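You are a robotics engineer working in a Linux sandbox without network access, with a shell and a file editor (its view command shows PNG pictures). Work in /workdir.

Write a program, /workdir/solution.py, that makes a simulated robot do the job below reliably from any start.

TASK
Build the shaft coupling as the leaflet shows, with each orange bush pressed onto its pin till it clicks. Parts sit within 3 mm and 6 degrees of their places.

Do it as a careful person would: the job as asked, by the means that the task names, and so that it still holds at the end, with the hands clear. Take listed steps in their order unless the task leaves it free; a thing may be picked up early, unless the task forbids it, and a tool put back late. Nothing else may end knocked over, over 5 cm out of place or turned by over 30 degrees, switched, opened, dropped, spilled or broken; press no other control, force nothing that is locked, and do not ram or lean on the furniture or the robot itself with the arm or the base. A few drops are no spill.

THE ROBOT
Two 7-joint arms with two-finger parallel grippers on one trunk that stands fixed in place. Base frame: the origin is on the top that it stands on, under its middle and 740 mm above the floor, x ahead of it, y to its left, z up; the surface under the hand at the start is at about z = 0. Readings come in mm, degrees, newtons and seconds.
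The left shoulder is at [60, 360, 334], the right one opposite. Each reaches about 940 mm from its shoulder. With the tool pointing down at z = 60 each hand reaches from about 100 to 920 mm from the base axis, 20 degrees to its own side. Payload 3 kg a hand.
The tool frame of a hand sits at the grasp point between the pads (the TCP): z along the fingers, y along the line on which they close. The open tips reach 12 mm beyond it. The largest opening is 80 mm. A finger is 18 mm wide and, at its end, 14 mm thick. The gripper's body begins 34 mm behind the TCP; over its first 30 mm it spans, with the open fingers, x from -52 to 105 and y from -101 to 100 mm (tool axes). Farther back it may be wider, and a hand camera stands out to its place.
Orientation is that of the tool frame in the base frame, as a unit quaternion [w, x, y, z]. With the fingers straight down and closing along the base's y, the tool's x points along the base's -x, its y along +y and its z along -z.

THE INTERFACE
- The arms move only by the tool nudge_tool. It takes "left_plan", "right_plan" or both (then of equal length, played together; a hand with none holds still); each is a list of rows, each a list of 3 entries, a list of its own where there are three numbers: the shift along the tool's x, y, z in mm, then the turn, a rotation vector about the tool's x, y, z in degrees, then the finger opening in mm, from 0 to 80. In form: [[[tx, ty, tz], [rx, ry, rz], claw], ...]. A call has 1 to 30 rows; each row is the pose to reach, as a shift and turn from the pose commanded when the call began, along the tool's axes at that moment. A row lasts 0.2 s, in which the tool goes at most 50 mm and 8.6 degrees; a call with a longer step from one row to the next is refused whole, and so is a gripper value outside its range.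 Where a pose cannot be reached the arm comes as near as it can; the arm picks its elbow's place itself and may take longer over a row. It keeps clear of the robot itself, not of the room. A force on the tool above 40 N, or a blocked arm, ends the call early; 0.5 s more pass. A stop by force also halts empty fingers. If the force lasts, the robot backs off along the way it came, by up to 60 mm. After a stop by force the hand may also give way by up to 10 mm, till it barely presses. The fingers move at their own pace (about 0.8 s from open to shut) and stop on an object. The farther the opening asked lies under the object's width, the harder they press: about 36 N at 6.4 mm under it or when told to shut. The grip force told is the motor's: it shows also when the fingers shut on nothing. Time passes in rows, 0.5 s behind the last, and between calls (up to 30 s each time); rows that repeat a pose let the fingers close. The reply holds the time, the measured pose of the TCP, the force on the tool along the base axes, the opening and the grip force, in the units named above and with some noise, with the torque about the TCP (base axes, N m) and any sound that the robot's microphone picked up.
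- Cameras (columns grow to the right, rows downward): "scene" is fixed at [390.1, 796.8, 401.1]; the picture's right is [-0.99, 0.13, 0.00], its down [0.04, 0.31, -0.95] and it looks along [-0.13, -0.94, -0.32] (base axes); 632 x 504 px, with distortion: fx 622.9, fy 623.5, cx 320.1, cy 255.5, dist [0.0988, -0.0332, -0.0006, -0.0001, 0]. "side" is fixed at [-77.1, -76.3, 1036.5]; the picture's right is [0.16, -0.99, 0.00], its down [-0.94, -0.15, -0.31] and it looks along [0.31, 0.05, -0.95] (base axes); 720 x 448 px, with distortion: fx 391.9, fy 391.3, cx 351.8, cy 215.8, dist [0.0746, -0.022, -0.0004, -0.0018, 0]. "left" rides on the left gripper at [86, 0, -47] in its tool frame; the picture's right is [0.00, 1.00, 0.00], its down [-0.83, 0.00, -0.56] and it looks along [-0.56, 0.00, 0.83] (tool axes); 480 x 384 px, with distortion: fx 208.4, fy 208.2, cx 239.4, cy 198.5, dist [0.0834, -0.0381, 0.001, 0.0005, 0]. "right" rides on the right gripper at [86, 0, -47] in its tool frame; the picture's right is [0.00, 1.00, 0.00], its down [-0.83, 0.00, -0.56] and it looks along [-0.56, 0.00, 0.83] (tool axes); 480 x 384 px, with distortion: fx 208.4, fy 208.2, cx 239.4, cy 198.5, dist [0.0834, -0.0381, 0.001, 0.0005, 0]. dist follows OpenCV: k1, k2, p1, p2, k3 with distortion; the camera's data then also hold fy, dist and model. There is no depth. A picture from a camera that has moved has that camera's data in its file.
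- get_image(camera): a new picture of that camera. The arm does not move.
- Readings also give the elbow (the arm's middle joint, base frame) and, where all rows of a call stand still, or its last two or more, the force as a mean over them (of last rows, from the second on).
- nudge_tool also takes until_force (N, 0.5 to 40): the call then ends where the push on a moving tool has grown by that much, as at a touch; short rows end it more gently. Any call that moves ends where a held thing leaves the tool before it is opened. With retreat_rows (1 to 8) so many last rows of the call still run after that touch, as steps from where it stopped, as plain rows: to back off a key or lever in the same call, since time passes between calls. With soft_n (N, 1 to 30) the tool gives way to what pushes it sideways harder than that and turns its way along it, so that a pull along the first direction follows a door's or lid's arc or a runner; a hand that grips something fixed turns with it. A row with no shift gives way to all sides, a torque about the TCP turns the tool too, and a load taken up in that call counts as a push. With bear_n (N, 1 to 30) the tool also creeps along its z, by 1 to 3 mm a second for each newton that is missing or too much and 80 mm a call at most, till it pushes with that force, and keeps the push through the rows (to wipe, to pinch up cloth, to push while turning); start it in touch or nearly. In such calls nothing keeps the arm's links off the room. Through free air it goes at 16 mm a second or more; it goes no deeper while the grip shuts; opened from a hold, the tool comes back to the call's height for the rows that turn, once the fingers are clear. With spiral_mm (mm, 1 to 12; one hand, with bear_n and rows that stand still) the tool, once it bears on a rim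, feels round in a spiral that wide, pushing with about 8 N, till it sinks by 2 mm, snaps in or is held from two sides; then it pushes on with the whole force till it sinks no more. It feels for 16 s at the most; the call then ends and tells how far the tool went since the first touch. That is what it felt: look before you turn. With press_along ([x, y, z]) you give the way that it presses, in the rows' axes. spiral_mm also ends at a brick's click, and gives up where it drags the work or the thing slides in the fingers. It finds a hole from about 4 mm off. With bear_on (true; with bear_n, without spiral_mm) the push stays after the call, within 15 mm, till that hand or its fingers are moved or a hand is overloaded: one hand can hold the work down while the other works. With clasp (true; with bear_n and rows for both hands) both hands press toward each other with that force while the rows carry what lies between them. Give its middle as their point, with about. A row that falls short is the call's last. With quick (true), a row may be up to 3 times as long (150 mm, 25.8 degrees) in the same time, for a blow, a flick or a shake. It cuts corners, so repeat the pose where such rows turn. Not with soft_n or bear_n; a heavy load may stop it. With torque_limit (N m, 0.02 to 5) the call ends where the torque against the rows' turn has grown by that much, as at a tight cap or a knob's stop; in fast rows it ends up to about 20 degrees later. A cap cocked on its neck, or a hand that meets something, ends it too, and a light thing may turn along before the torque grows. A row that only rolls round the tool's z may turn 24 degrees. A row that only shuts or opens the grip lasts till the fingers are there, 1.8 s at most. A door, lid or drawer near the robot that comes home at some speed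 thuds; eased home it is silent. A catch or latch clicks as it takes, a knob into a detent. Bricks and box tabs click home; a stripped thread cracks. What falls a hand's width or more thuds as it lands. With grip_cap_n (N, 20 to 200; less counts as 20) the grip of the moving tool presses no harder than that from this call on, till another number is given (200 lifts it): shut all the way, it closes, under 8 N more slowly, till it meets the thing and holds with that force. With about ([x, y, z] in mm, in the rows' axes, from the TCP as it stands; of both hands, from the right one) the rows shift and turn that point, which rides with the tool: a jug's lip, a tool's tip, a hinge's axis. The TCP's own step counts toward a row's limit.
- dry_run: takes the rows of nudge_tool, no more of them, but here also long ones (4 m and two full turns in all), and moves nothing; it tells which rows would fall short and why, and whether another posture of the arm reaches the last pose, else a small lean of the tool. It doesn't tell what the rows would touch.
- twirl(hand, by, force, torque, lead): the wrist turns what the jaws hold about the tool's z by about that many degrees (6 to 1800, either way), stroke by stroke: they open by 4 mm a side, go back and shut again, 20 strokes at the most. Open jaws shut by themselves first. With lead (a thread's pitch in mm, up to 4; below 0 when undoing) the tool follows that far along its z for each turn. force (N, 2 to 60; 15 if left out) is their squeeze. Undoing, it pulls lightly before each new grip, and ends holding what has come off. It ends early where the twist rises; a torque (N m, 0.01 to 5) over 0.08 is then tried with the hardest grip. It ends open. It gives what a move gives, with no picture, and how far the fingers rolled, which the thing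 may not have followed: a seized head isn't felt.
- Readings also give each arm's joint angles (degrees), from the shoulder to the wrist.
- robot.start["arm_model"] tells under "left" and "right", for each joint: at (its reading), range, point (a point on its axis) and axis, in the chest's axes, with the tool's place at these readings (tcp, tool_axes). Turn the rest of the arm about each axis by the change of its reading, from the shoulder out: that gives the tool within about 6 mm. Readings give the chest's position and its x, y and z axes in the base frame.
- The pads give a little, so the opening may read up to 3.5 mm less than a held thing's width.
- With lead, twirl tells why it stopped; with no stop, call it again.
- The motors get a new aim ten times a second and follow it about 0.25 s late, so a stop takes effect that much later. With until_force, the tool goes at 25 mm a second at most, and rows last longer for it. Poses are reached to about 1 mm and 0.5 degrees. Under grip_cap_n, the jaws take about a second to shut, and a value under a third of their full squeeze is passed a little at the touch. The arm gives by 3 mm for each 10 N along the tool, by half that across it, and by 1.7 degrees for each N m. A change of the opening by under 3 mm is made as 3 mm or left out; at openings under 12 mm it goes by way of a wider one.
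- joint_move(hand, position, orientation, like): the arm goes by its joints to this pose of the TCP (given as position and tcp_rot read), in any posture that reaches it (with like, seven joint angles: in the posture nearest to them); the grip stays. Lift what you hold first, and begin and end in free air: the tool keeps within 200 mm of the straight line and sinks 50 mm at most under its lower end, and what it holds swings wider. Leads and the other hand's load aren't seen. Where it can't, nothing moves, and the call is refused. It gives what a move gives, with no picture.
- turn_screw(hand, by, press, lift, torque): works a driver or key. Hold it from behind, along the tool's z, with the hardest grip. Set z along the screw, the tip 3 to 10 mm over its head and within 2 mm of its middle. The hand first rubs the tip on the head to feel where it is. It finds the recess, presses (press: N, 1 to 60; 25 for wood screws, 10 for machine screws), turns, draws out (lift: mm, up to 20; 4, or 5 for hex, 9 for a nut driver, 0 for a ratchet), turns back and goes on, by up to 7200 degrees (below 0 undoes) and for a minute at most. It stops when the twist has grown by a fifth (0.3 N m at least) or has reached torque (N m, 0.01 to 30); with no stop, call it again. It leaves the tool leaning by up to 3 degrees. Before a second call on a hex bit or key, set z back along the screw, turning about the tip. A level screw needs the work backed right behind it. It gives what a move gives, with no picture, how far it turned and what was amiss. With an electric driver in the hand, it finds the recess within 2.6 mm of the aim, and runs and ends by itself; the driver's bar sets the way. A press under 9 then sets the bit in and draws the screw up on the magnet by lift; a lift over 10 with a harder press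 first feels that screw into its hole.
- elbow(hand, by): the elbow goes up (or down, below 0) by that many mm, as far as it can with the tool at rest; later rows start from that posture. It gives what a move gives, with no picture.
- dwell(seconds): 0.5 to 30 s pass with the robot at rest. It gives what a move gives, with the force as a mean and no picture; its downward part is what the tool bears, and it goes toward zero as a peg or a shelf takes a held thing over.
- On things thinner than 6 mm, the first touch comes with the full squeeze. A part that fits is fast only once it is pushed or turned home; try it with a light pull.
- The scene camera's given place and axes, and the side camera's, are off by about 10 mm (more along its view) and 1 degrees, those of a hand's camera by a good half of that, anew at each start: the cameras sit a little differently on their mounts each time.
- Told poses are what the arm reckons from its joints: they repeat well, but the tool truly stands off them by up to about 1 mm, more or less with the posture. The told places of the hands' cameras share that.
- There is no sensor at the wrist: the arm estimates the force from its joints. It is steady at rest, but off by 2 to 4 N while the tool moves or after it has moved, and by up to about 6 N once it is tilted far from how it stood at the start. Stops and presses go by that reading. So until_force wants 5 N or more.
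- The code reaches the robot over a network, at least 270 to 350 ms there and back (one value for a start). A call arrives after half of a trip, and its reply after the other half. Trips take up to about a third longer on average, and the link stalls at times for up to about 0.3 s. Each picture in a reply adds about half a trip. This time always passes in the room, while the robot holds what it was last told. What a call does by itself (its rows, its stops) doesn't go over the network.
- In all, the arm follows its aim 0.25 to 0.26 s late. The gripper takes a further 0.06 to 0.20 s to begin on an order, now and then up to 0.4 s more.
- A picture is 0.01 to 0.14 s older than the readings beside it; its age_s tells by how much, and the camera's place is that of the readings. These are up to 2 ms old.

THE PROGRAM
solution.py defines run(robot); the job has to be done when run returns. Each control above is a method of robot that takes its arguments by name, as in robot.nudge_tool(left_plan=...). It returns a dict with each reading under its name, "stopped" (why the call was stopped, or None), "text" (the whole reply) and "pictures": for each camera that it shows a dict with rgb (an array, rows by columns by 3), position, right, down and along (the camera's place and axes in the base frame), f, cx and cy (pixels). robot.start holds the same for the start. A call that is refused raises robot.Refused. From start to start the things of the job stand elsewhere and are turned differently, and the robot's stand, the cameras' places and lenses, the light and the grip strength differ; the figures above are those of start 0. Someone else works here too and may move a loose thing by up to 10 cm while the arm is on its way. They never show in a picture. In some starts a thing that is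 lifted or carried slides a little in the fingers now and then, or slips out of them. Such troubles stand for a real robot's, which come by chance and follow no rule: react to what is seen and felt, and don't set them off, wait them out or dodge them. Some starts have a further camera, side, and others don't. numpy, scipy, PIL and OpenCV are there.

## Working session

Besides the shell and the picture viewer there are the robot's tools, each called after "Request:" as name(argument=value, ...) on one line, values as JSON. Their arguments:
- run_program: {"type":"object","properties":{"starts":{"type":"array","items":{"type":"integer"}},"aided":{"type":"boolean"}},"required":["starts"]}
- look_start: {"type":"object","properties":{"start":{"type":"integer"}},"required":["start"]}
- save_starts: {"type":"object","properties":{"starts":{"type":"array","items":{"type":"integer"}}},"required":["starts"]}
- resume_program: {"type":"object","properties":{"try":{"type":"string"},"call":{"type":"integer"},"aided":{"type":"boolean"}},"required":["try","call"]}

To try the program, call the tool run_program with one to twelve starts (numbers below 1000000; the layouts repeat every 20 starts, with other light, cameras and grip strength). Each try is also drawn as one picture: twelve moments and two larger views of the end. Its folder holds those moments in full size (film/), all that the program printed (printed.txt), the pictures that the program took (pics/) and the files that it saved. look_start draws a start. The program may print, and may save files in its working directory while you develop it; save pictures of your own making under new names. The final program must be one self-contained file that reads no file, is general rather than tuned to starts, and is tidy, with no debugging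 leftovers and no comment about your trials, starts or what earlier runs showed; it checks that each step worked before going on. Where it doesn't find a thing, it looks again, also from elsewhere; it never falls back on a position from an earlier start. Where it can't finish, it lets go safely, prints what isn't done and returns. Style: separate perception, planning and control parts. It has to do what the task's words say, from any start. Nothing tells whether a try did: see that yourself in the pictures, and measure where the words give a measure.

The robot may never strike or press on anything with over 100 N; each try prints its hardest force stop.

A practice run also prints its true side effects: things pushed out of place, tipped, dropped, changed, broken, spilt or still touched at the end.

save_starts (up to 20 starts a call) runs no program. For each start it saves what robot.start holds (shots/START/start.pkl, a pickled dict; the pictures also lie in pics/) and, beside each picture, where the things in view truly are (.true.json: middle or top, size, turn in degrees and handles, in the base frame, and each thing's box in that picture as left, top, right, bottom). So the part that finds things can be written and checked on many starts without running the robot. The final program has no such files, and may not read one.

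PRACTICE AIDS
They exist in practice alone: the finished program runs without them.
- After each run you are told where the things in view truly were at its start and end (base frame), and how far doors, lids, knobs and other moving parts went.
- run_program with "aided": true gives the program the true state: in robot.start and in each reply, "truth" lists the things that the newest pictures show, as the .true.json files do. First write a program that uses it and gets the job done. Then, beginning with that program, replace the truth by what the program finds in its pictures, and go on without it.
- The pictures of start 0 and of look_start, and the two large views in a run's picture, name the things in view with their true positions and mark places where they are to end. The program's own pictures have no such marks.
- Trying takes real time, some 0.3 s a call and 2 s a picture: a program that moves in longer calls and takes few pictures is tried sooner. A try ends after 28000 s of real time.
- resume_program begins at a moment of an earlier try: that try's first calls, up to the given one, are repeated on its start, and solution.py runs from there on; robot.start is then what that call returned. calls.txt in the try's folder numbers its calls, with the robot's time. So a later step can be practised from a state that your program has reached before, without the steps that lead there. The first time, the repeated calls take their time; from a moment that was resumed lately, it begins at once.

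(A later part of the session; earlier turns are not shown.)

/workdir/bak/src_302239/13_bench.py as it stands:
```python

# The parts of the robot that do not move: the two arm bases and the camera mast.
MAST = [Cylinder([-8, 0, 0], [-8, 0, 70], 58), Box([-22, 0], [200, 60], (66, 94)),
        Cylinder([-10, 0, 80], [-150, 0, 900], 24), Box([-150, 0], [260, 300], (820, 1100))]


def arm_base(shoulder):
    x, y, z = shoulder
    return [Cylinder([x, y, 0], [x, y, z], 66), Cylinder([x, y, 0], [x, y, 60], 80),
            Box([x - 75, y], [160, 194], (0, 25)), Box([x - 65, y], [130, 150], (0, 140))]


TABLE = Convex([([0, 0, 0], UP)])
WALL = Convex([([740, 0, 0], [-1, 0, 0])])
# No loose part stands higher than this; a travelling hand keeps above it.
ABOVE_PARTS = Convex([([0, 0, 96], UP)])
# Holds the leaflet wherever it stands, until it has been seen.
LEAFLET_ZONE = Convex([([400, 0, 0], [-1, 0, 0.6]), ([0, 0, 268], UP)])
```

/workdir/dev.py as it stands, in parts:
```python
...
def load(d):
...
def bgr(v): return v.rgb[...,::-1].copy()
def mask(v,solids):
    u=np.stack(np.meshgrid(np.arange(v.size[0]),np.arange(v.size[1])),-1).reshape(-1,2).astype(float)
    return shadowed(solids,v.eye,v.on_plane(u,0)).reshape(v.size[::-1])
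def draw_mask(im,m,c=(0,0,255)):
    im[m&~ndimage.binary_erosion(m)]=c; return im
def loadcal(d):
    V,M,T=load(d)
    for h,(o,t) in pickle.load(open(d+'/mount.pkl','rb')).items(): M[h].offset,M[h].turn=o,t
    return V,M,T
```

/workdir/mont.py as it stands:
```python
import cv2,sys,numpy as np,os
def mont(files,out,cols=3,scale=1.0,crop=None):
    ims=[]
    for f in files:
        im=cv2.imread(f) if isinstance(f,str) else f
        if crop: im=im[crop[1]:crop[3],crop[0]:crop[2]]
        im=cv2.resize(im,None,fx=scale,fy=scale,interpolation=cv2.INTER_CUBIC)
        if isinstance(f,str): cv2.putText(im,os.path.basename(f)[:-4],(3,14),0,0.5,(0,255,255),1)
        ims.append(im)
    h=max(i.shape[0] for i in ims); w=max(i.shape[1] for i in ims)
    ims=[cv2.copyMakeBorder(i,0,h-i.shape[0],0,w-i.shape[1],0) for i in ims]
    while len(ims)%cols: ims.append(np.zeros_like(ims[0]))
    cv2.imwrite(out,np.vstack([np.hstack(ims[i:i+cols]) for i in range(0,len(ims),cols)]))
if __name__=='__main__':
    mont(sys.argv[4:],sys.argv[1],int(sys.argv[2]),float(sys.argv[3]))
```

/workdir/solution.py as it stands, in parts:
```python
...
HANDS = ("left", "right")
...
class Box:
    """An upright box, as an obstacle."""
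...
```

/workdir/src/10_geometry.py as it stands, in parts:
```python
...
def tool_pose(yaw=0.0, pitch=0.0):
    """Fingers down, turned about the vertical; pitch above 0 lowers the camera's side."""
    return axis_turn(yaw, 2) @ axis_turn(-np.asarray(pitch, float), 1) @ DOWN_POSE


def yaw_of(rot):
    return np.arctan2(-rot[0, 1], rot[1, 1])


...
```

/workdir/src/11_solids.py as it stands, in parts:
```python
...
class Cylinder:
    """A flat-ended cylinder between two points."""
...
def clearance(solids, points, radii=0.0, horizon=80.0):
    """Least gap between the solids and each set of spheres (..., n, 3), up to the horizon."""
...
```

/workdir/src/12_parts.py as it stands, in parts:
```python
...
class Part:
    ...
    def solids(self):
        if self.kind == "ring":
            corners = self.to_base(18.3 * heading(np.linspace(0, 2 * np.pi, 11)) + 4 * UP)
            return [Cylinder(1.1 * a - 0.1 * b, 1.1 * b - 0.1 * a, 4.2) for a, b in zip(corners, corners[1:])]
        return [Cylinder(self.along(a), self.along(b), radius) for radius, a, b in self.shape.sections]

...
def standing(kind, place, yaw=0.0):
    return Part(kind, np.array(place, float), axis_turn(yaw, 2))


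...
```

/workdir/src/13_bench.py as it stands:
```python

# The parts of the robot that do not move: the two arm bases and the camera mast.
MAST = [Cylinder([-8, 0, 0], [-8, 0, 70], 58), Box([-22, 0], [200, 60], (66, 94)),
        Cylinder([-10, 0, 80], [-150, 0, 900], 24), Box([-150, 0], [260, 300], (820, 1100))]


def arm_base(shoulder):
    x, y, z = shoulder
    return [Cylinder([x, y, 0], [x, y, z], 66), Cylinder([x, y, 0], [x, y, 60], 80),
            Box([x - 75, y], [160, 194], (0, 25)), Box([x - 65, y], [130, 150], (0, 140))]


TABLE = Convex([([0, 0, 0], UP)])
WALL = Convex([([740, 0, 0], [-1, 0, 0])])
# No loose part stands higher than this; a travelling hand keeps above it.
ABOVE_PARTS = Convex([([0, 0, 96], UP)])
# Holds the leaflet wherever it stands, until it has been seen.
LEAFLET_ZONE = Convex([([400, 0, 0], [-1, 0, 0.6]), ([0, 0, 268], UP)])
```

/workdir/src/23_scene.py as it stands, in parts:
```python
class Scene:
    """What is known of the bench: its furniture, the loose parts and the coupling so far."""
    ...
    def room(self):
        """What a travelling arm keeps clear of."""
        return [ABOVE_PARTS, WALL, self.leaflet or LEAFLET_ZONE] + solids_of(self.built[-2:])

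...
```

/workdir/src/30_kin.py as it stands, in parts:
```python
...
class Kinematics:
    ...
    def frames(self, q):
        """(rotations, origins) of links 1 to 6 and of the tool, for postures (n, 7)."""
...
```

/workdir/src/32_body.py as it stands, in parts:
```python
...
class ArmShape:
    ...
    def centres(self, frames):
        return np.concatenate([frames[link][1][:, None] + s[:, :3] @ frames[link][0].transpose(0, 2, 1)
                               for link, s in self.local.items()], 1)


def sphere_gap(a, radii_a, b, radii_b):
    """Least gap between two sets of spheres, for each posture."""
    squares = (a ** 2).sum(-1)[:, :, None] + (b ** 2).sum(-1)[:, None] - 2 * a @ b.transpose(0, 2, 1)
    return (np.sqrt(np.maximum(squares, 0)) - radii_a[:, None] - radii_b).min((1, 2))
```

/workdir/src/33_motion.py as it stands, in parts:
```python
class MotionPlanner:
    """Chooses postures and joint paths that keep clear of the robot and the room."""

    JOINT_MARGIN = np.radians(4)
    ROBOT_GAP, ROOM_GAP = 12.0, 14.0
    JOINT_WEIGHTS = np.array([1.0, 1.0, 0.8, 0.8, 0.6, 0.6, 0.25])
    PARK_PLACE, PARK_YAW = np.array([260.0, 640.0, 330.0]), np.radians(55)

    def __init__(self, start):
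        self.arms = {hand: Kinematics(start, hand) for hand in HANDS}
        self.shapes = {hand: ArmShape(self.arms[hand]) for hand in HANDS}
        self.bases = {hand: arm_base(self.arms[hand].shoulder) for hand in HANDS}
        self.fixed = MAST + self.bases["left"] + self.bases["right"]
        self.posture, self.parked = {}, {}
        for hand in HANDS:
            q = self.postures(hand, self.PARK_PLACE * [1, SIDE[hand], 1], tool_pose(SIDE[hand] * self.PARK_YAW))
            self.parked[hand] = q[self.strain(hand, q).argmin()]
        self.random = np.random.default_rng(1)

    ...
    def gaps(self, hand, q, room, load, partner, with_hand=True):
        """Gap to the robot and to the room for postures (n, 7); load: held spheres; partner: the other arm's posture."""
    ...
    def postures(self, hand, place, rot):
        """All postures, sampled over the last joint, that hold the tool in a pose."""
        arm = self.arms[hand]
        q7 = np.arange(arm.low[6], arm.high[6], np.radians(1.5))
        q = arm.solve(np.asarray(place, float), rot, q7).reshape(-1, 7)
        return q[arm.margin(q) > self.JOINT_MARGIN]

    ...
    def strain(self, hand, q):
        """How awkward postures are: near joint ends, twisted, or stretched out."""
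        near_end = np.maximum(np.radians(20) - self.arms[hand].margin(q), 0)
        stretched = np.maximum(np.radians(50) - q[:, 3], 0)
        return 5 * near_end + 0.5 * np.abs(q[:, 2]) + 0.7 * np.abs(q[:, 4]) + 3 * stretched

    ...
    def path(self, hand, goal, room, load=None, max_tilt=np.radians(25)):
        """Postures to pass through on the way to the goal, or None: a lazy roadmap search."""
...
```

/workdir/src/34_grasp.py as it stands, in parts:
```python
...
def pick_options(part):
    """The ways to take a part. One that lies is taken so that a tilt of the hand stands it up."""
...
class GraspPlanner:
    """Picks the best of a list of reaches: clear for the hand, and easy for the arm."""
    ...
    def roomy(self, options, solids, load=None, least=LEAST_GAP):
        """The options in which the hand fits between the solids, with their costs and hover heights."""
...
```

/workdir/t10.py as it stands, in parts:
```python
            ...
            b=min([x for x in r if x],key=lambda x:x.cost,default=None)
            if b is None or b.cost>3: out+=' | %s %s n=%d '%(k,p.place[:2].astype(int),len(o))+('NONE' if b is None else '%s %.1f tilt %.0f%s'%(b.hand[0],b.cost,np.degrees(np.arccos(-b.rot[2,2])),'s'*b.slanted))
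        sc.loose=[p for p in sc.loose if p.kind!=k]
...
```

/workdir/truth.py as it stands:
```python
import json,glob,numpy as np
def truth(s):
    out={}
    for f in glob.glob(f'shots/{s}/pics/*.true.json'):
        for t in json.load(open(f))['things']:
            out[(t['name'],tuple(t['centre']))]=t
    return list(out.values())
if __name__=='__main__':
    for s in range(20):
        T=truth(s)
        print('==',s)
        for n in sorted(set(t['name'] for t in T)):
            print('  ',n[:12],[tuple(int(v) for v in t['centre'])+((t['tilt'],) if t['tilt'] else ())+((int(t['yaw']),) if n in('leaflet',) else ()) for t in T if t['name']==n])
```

View /workdir/v/a.png

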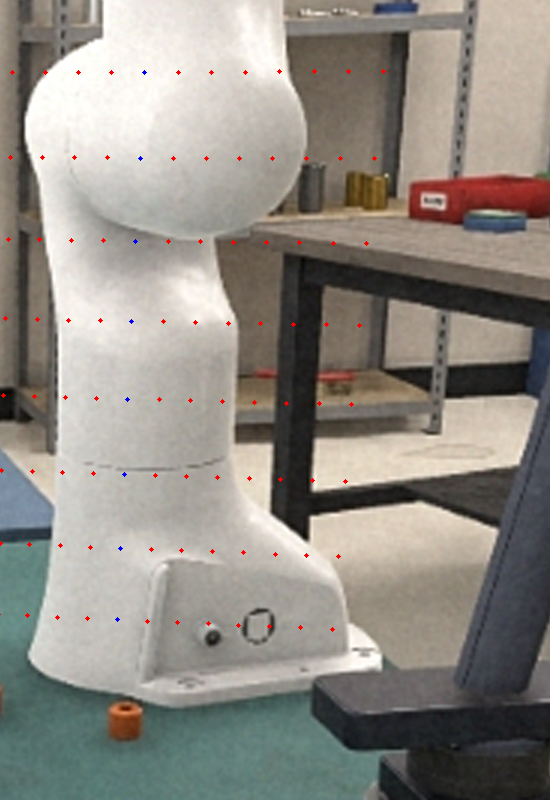

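```bash
cd /workdir; python - <<'E'
s=open('src/13_bench.py').read()
a=s.index('MAST ='); b=s.index('TABLE =')
s=s[:a]+'''MAST = [Cylinder([0, 0, 0], [0, 0, 72], 51), Cylinder([0, 0, 0], [0, 0, 92], 36), Box([-26, 0], [200, 52], (88, 108)),
        Cylinder([0, 0, 100], [-150, 0, 900], 21), Box([-150, 0], [260, 300], (820, 1100))]


def arm_base(shoulder):
    x, y, z = shoulder
    return [Cylinder([x, y, 0], [x, y, z], 58), Cylinder([x, y, 0], [x, y, 60], 65), Cylinder([x, y, 0], [x, y, 30], 72),
            Box([x - 75, y], [160, 194], (0, 20)), Box([x - 65, y], [130, 150], (0, 100)), Box([x - 55, y], [110, 124], (0, 140))]


'''+s[b:]
open('src/13_bench.py','w').write(s)
E
cat > t12.py <<'E'
exec(open('dev.py').read())
V,M,T=loadcal('runs/010_start3')
st=pickle.load(open(f'shots/3/start.pkl','rb')); mp=MotionPlanner(st)
ims=[]
for i in (2,3,11,10):
    v=V[i]; im=(255*(bgr(v)/255.)**0.7).astype(np.uint8)
    draw_mask(im,mask(v,mp.fixed)); draw_mask(im,mask(v,MAST[3:4]),(0,255,255))
    ims.append(im)
mont(ims,'v/a.png',4,1.0)
E
python t12.py; export OMP_NUM_THREADS=1 OPENBLAS_NUM_THREADS=1; (python t10.py 3 7 > v/a.txt 2>&1 & python t10.py 4 16 > v/b.txt 2>&1; wait); cat v/a.txt v/b.txt
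```

```text
3 37s  | pin [214 370] n=69 r 6.8 tilt 30 | pin [275 380] n=162 l 5.0 tilt 30 | pin [138 194] n=154 r 3.6 tilt 10 | pin [87 36] n=10 r 5.2 tilt 38 | bush [ 165 -330] n=7 NONE
7 39s  | pin [170 266] n=56 NONE
4 37s  | ring [119 -10] n=0 NONE | bush [  93 -222] n=35 l 3.4 tilt 10 | bush [  37 -129] n=63 l 4.1 tilt 0
16 41s  | ring [136 230] n=51 r 4.3 tilt 20 | pin [244 431] n=165 l 5.5 tilt 38 | bush [ 108 -246] n=14 l 7.1 tilt 38
```

View /workdir/v/a.png

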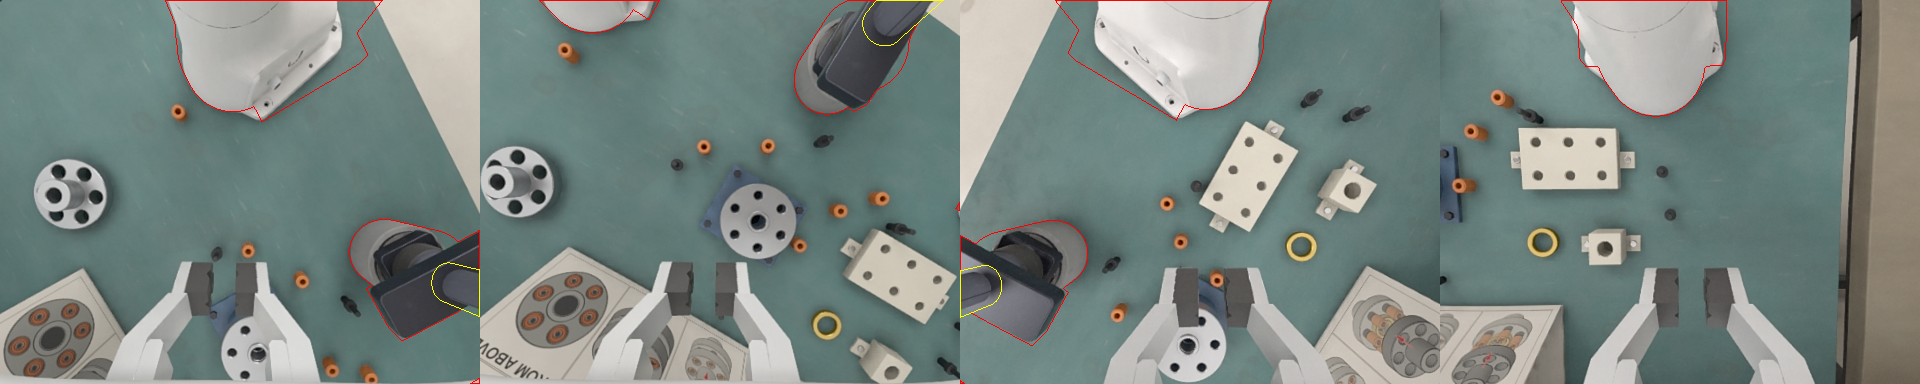

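```bash
cd /workdir; cat > t11.py <<'E'
exec(open('dev.py').read())
st=pickle.load(open(f'shots/3/start.pkl','rb')); mp=MotionPlanner(st); gp=GraspPlanner(mp); sc=Scene(mp.fixed); mp.posture=dict(mp.parked)
sc.built=[standing('lower half',[2000,0,0])]
def detail(h,q):
    sh=mp.shapes[h]; fr=mp.arms[h].frames(q); c=sh.centres(fr); r=sh.radii; L=sh.links; o=OTHER[h]
    th=mp.shapes[o].centres(mp.arms[o].frames(mp.parked[o][None]))
    far=(L>=3)&(L<6)
    return np.c_[clearance(MAST,c[:,L<6],r[L<6]),clearance(mp.fixed[len(MAST):],c[:,far],r[far]),clearance(mp.fixed,c[:,L==6],r[L==6]),sphere_gap(c[:,L>=4],r[L>=4],c[:,L==1],r[L==1]),sphere_gap(c,r,th,mp.shapes[o].radii)]
for k,xy in (('pin',(170,266)),('bush',(165,-330)),('bush',(108,-246))):
    p=standing(k,[*xy,0]); sc.loose=[p]
    O=gp.roomy(pick_options(p),sc.solids()); print(k,xy,len(O))
    for h in HANDS:
        rows=[]
        for o in O:
            row=[]
            for where in (o.place,o.hover):
                q=mp.postures(h,where,o.rot)
                if not len(q): row.append(np.full(5,-99.)); continue
                d=detail(h,q); row.append(d[d.min(1).argmax()])
            rows.append(np.concatenate(row))
        rows=np.array(rows)
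        for i in rows.min(1).argsort()[::-1][:3]: print(' ',h,rows[i].round().astype(int),int(np.degrees(yaw_of(O[i].rot))),int(np.degrees(np.arccos(-O[i].rot[2,2]))),O[i].slanted,'%.1f'%O[i].cost)
E
python t11.py
```

```text
pin (170, 266) 56
  left [ 36  69  28  14 323  51  80  28  18 276] -45 38 False 4.1
  left [ 80  68  28  13 443  80  80  28  15 414] -30 38 False 4.1
  left [ 80  65  30  11 378  43  80  30  10 289] -59 38 False 4.1
  right [ 80  80  33 245  61  80  80  39 236  14] 0 38 False 4.1
  right [ 80  80  27 224  63  69  65  40 194  14] -90 38 False 4.1
  right [ 80  80  22 243  49  80  80  22 224  12] -14 29 False 3.5
bush (165, -330) 7
  left [ 80  64  14 238  39  80  64  14 235   0] 180 19 False 2.1
  left [ 80  52   7 242  19  80  59   9 238  -2] 165 19 False 3.8
  left [ 80  33  -5 253   6  80  74   8 244   9] -30 38 False 4.9
  right [ 80  80  -5 134 480 -99 -99 -99 -99 -99] -30 38 False 4.9
  right [ 80  51   9  12 305 -99 -99 -99 -99 -99] -135 19 False 3.6
  right [ 80  54  14  19 332 -99 -99 -99 -99 -99] -149 19 False 2.1
bush (108, -246) 18
  left [ 80  80  10 221  80  80  80  17 217  15] 29 38 False 3.4
  left [ 44  57   9 201  29  80  80  10 193  25] 45 38 False 3.6
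  left [ 46  79  14 201  68  75  79  28 196   8] -105 19 False 2.1
  right [ 57  71 -10  64 215 -99 -99 -99 -99 -99] -75 19 False 2.4
  right [ 38  58   2  15 213 -99 -99 -99 -99 -99] -90 19 False 2.3
  right [ 80  79  14  90 239 -99 -99 -99 -99 -99] -105 19 False 2.1
```

```bash
cd /workdir; cat > t13.py <<'E'
exec(open('dev.py').read())
st=pickle.load(open(f'shots/3/start.pkl','rb')); mp=MotionPlanner(st); mp.posture=dict(mp.parked)
for P,yaw in (([260,640,330],55),([300,620,330],45),([200,680,330],65)):
  for h in HANDS:
    q=mp.postures(h,np.array(P)*[1,SIDE[h],1],tool_pose(SIDE[h]*np.radians(yaw)))
    for want in (-15,-30,-45):
        i=(np.abs(q[:,0]-SIDE[h]*np.radians(want))+5*(q[:,1]>0)+.2*mp.strain(h,q)).argmin()
        print(P,h,np.degrees(q[i]).round(),mp.arms[h].frames(q[i:i+1])[3][1].round(),mp.gaps(h,q[i:i+1],[TABLE],None,mp.parked[OTHER[h]])[0].round())
E
python t13.py
```

```text
[260, 640, 330] left [-15. -71.  54. 149.  50.  90. -45.] [[-195.  500.  483.]] [80.]
[260, 640, 330] left [-21. -79.  56. 148.  55.  97. -50.] [[-195.  532.  442.]] [80.]
[260, 640, 330] left [-21. -79.  56. 148.  55.  97. -50.] [[-195.  532.  442.]] [80.]
[260, 640, 330] right [ 14. -69. -54. 149. -49.  89.  45.] [[-194. -492.  491.]] [80.]
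[260, 640, 330] right [ 22. -80. -56. 148. -55.  98.  51.] [[-195. -536.  437.]] [80.]
[260, 640, 330] right [ 22. -80. -56. 148. -55.  98.  51.] [[-195. -536.  437.]] [80.]
[300, 620, 330] left [-14. -59.  51. 149.  43.  80. -35.] [[-160.  482.  542.]] [80.]
[300, 620, 330] left [-30. -78.  57. 147.  55.  97. -47.] [[-166.  568.  445.]] [80.]
[300, 620, 330] left [-32. -81.  57. 146.  57.  99. -48.] [[-163.  579.  429.]] [80.]
[300, 620, 330] right [ 15. -59. -52. 149. -43.  81.  36.] [[-161. -486.  539.]] [80.]
[300, 620, 330] right [ 30. -79. -57. 146. -56.  98.  48.] [[-165. -572.  440.]] [80.]
[300, 620, 330] right [ 30. -79. -57. 146. -56.  98.  48.] [[-165. -572.  440.]] [80.]
[200, 680, 330] left [-11. -79.  56. 147.  56.  98. -48.] [[-224.  483.  439.]] [80.]
[200, 680, 330] left [-11. -79.  56. 147.  56.  98. -48.] [[-224.  483.  439.]] [80.]
[200, 680, 330] left [-11. -79.  56. 147.  56.  98. -48.] [[-224.  483.  439.]] [80.]
[200, 680, 330] right [ 11. -80. -56. 147. -56.  99.  49.] [[-224. -487.  433.]] [80.]
[200, 680, 330] right [ 11. -80. -56. 147. -56.  99.  49.] [[-224. -487.  433.]] [80.]
[200, 680, 330] right [ 11. -80. -56. 147. -56.  99.  49.] [[-224. -487.  433.]] [80.]
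```

```bash
cd /workdir; python - <<'E'
s=open('src/33_motion.py').read()
s=s.replace('''    PARK_PLACE, PARK_YAW = np.array([260.0, 640.0, 330.0]), np.radians(55)
''','''    # The left arm at rest: off to its side, with the shoulder's bulges turned away from the work.
    PARKED = np.radians([-30, -76, 57, 146, 55, 95, -47])
''')
a=s.index("        self.posture, self.parked = {}, {}"); b=s.index("        self.random =")
s=s[:a]+'''        self.parked = {hand: self.PARKED * np.resize([SIDE[hand], 1], 7) for hand in HANDS}
        self.posture = {}
'''+s[b:]
open('src/33_motion.py','w').write(s)
s=open('t10.py').read()
s=s.replace("            if b is None or b.cost>3:","            if b:\n                mp.posture=dict(mp.parked); pth=mp.path(b.hand,b.posture,sc.room()); out+='X' if pth is None else str(len(pth))\n            if b is None or b.cost>4.5:")
open('t10.py','w').write(s)
E
export OMP_NUM_THREADS=1 OPENBLAS_NUM_THREADS=1; (python t10.py 0 2 4 6 8 10 12 14 16 18 > v/a.txt 2>&1 & python t10.py 1 3 5 7 9 11 13 15 17 19 > v/b.txt 2>&1; wait); cat v/a.txt v/b.txt
```

```text
0 36s 222222222222222
2 38s 22222222322313 | upper half [ 202 -448] n=128 l 5.6 tilt 302
4 37s  | ring [119 -10] n=0 NONE22222222222222
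6 39s 212222222222222
8 43s 222222222222222
10 40s 2222222221221 | bush [ 185 -492] n=152 r 5.0 tilt 3822
12 41s 222222222222232
14 40s 222 | pin [ 45 125] n=63 r 4.6 tilt 20123222222222
16 36s 231222222222222
18 40s 222222222222222
1 37s 222222222222222
3 38s 233222 | pin [87 36] n=10 r 5.2 tilt 38222222221
5 36s 222221122232221
7 38s 222222122222222
9 43s 222222222222222
11 41s 212212222222221
13 43s 222222122222222
15 41s 2121322222223 | bush [ 83 -68] n=7 l 4.6 tilt 2022
17 36s 222212222222222
19 42s 222222222212312
```

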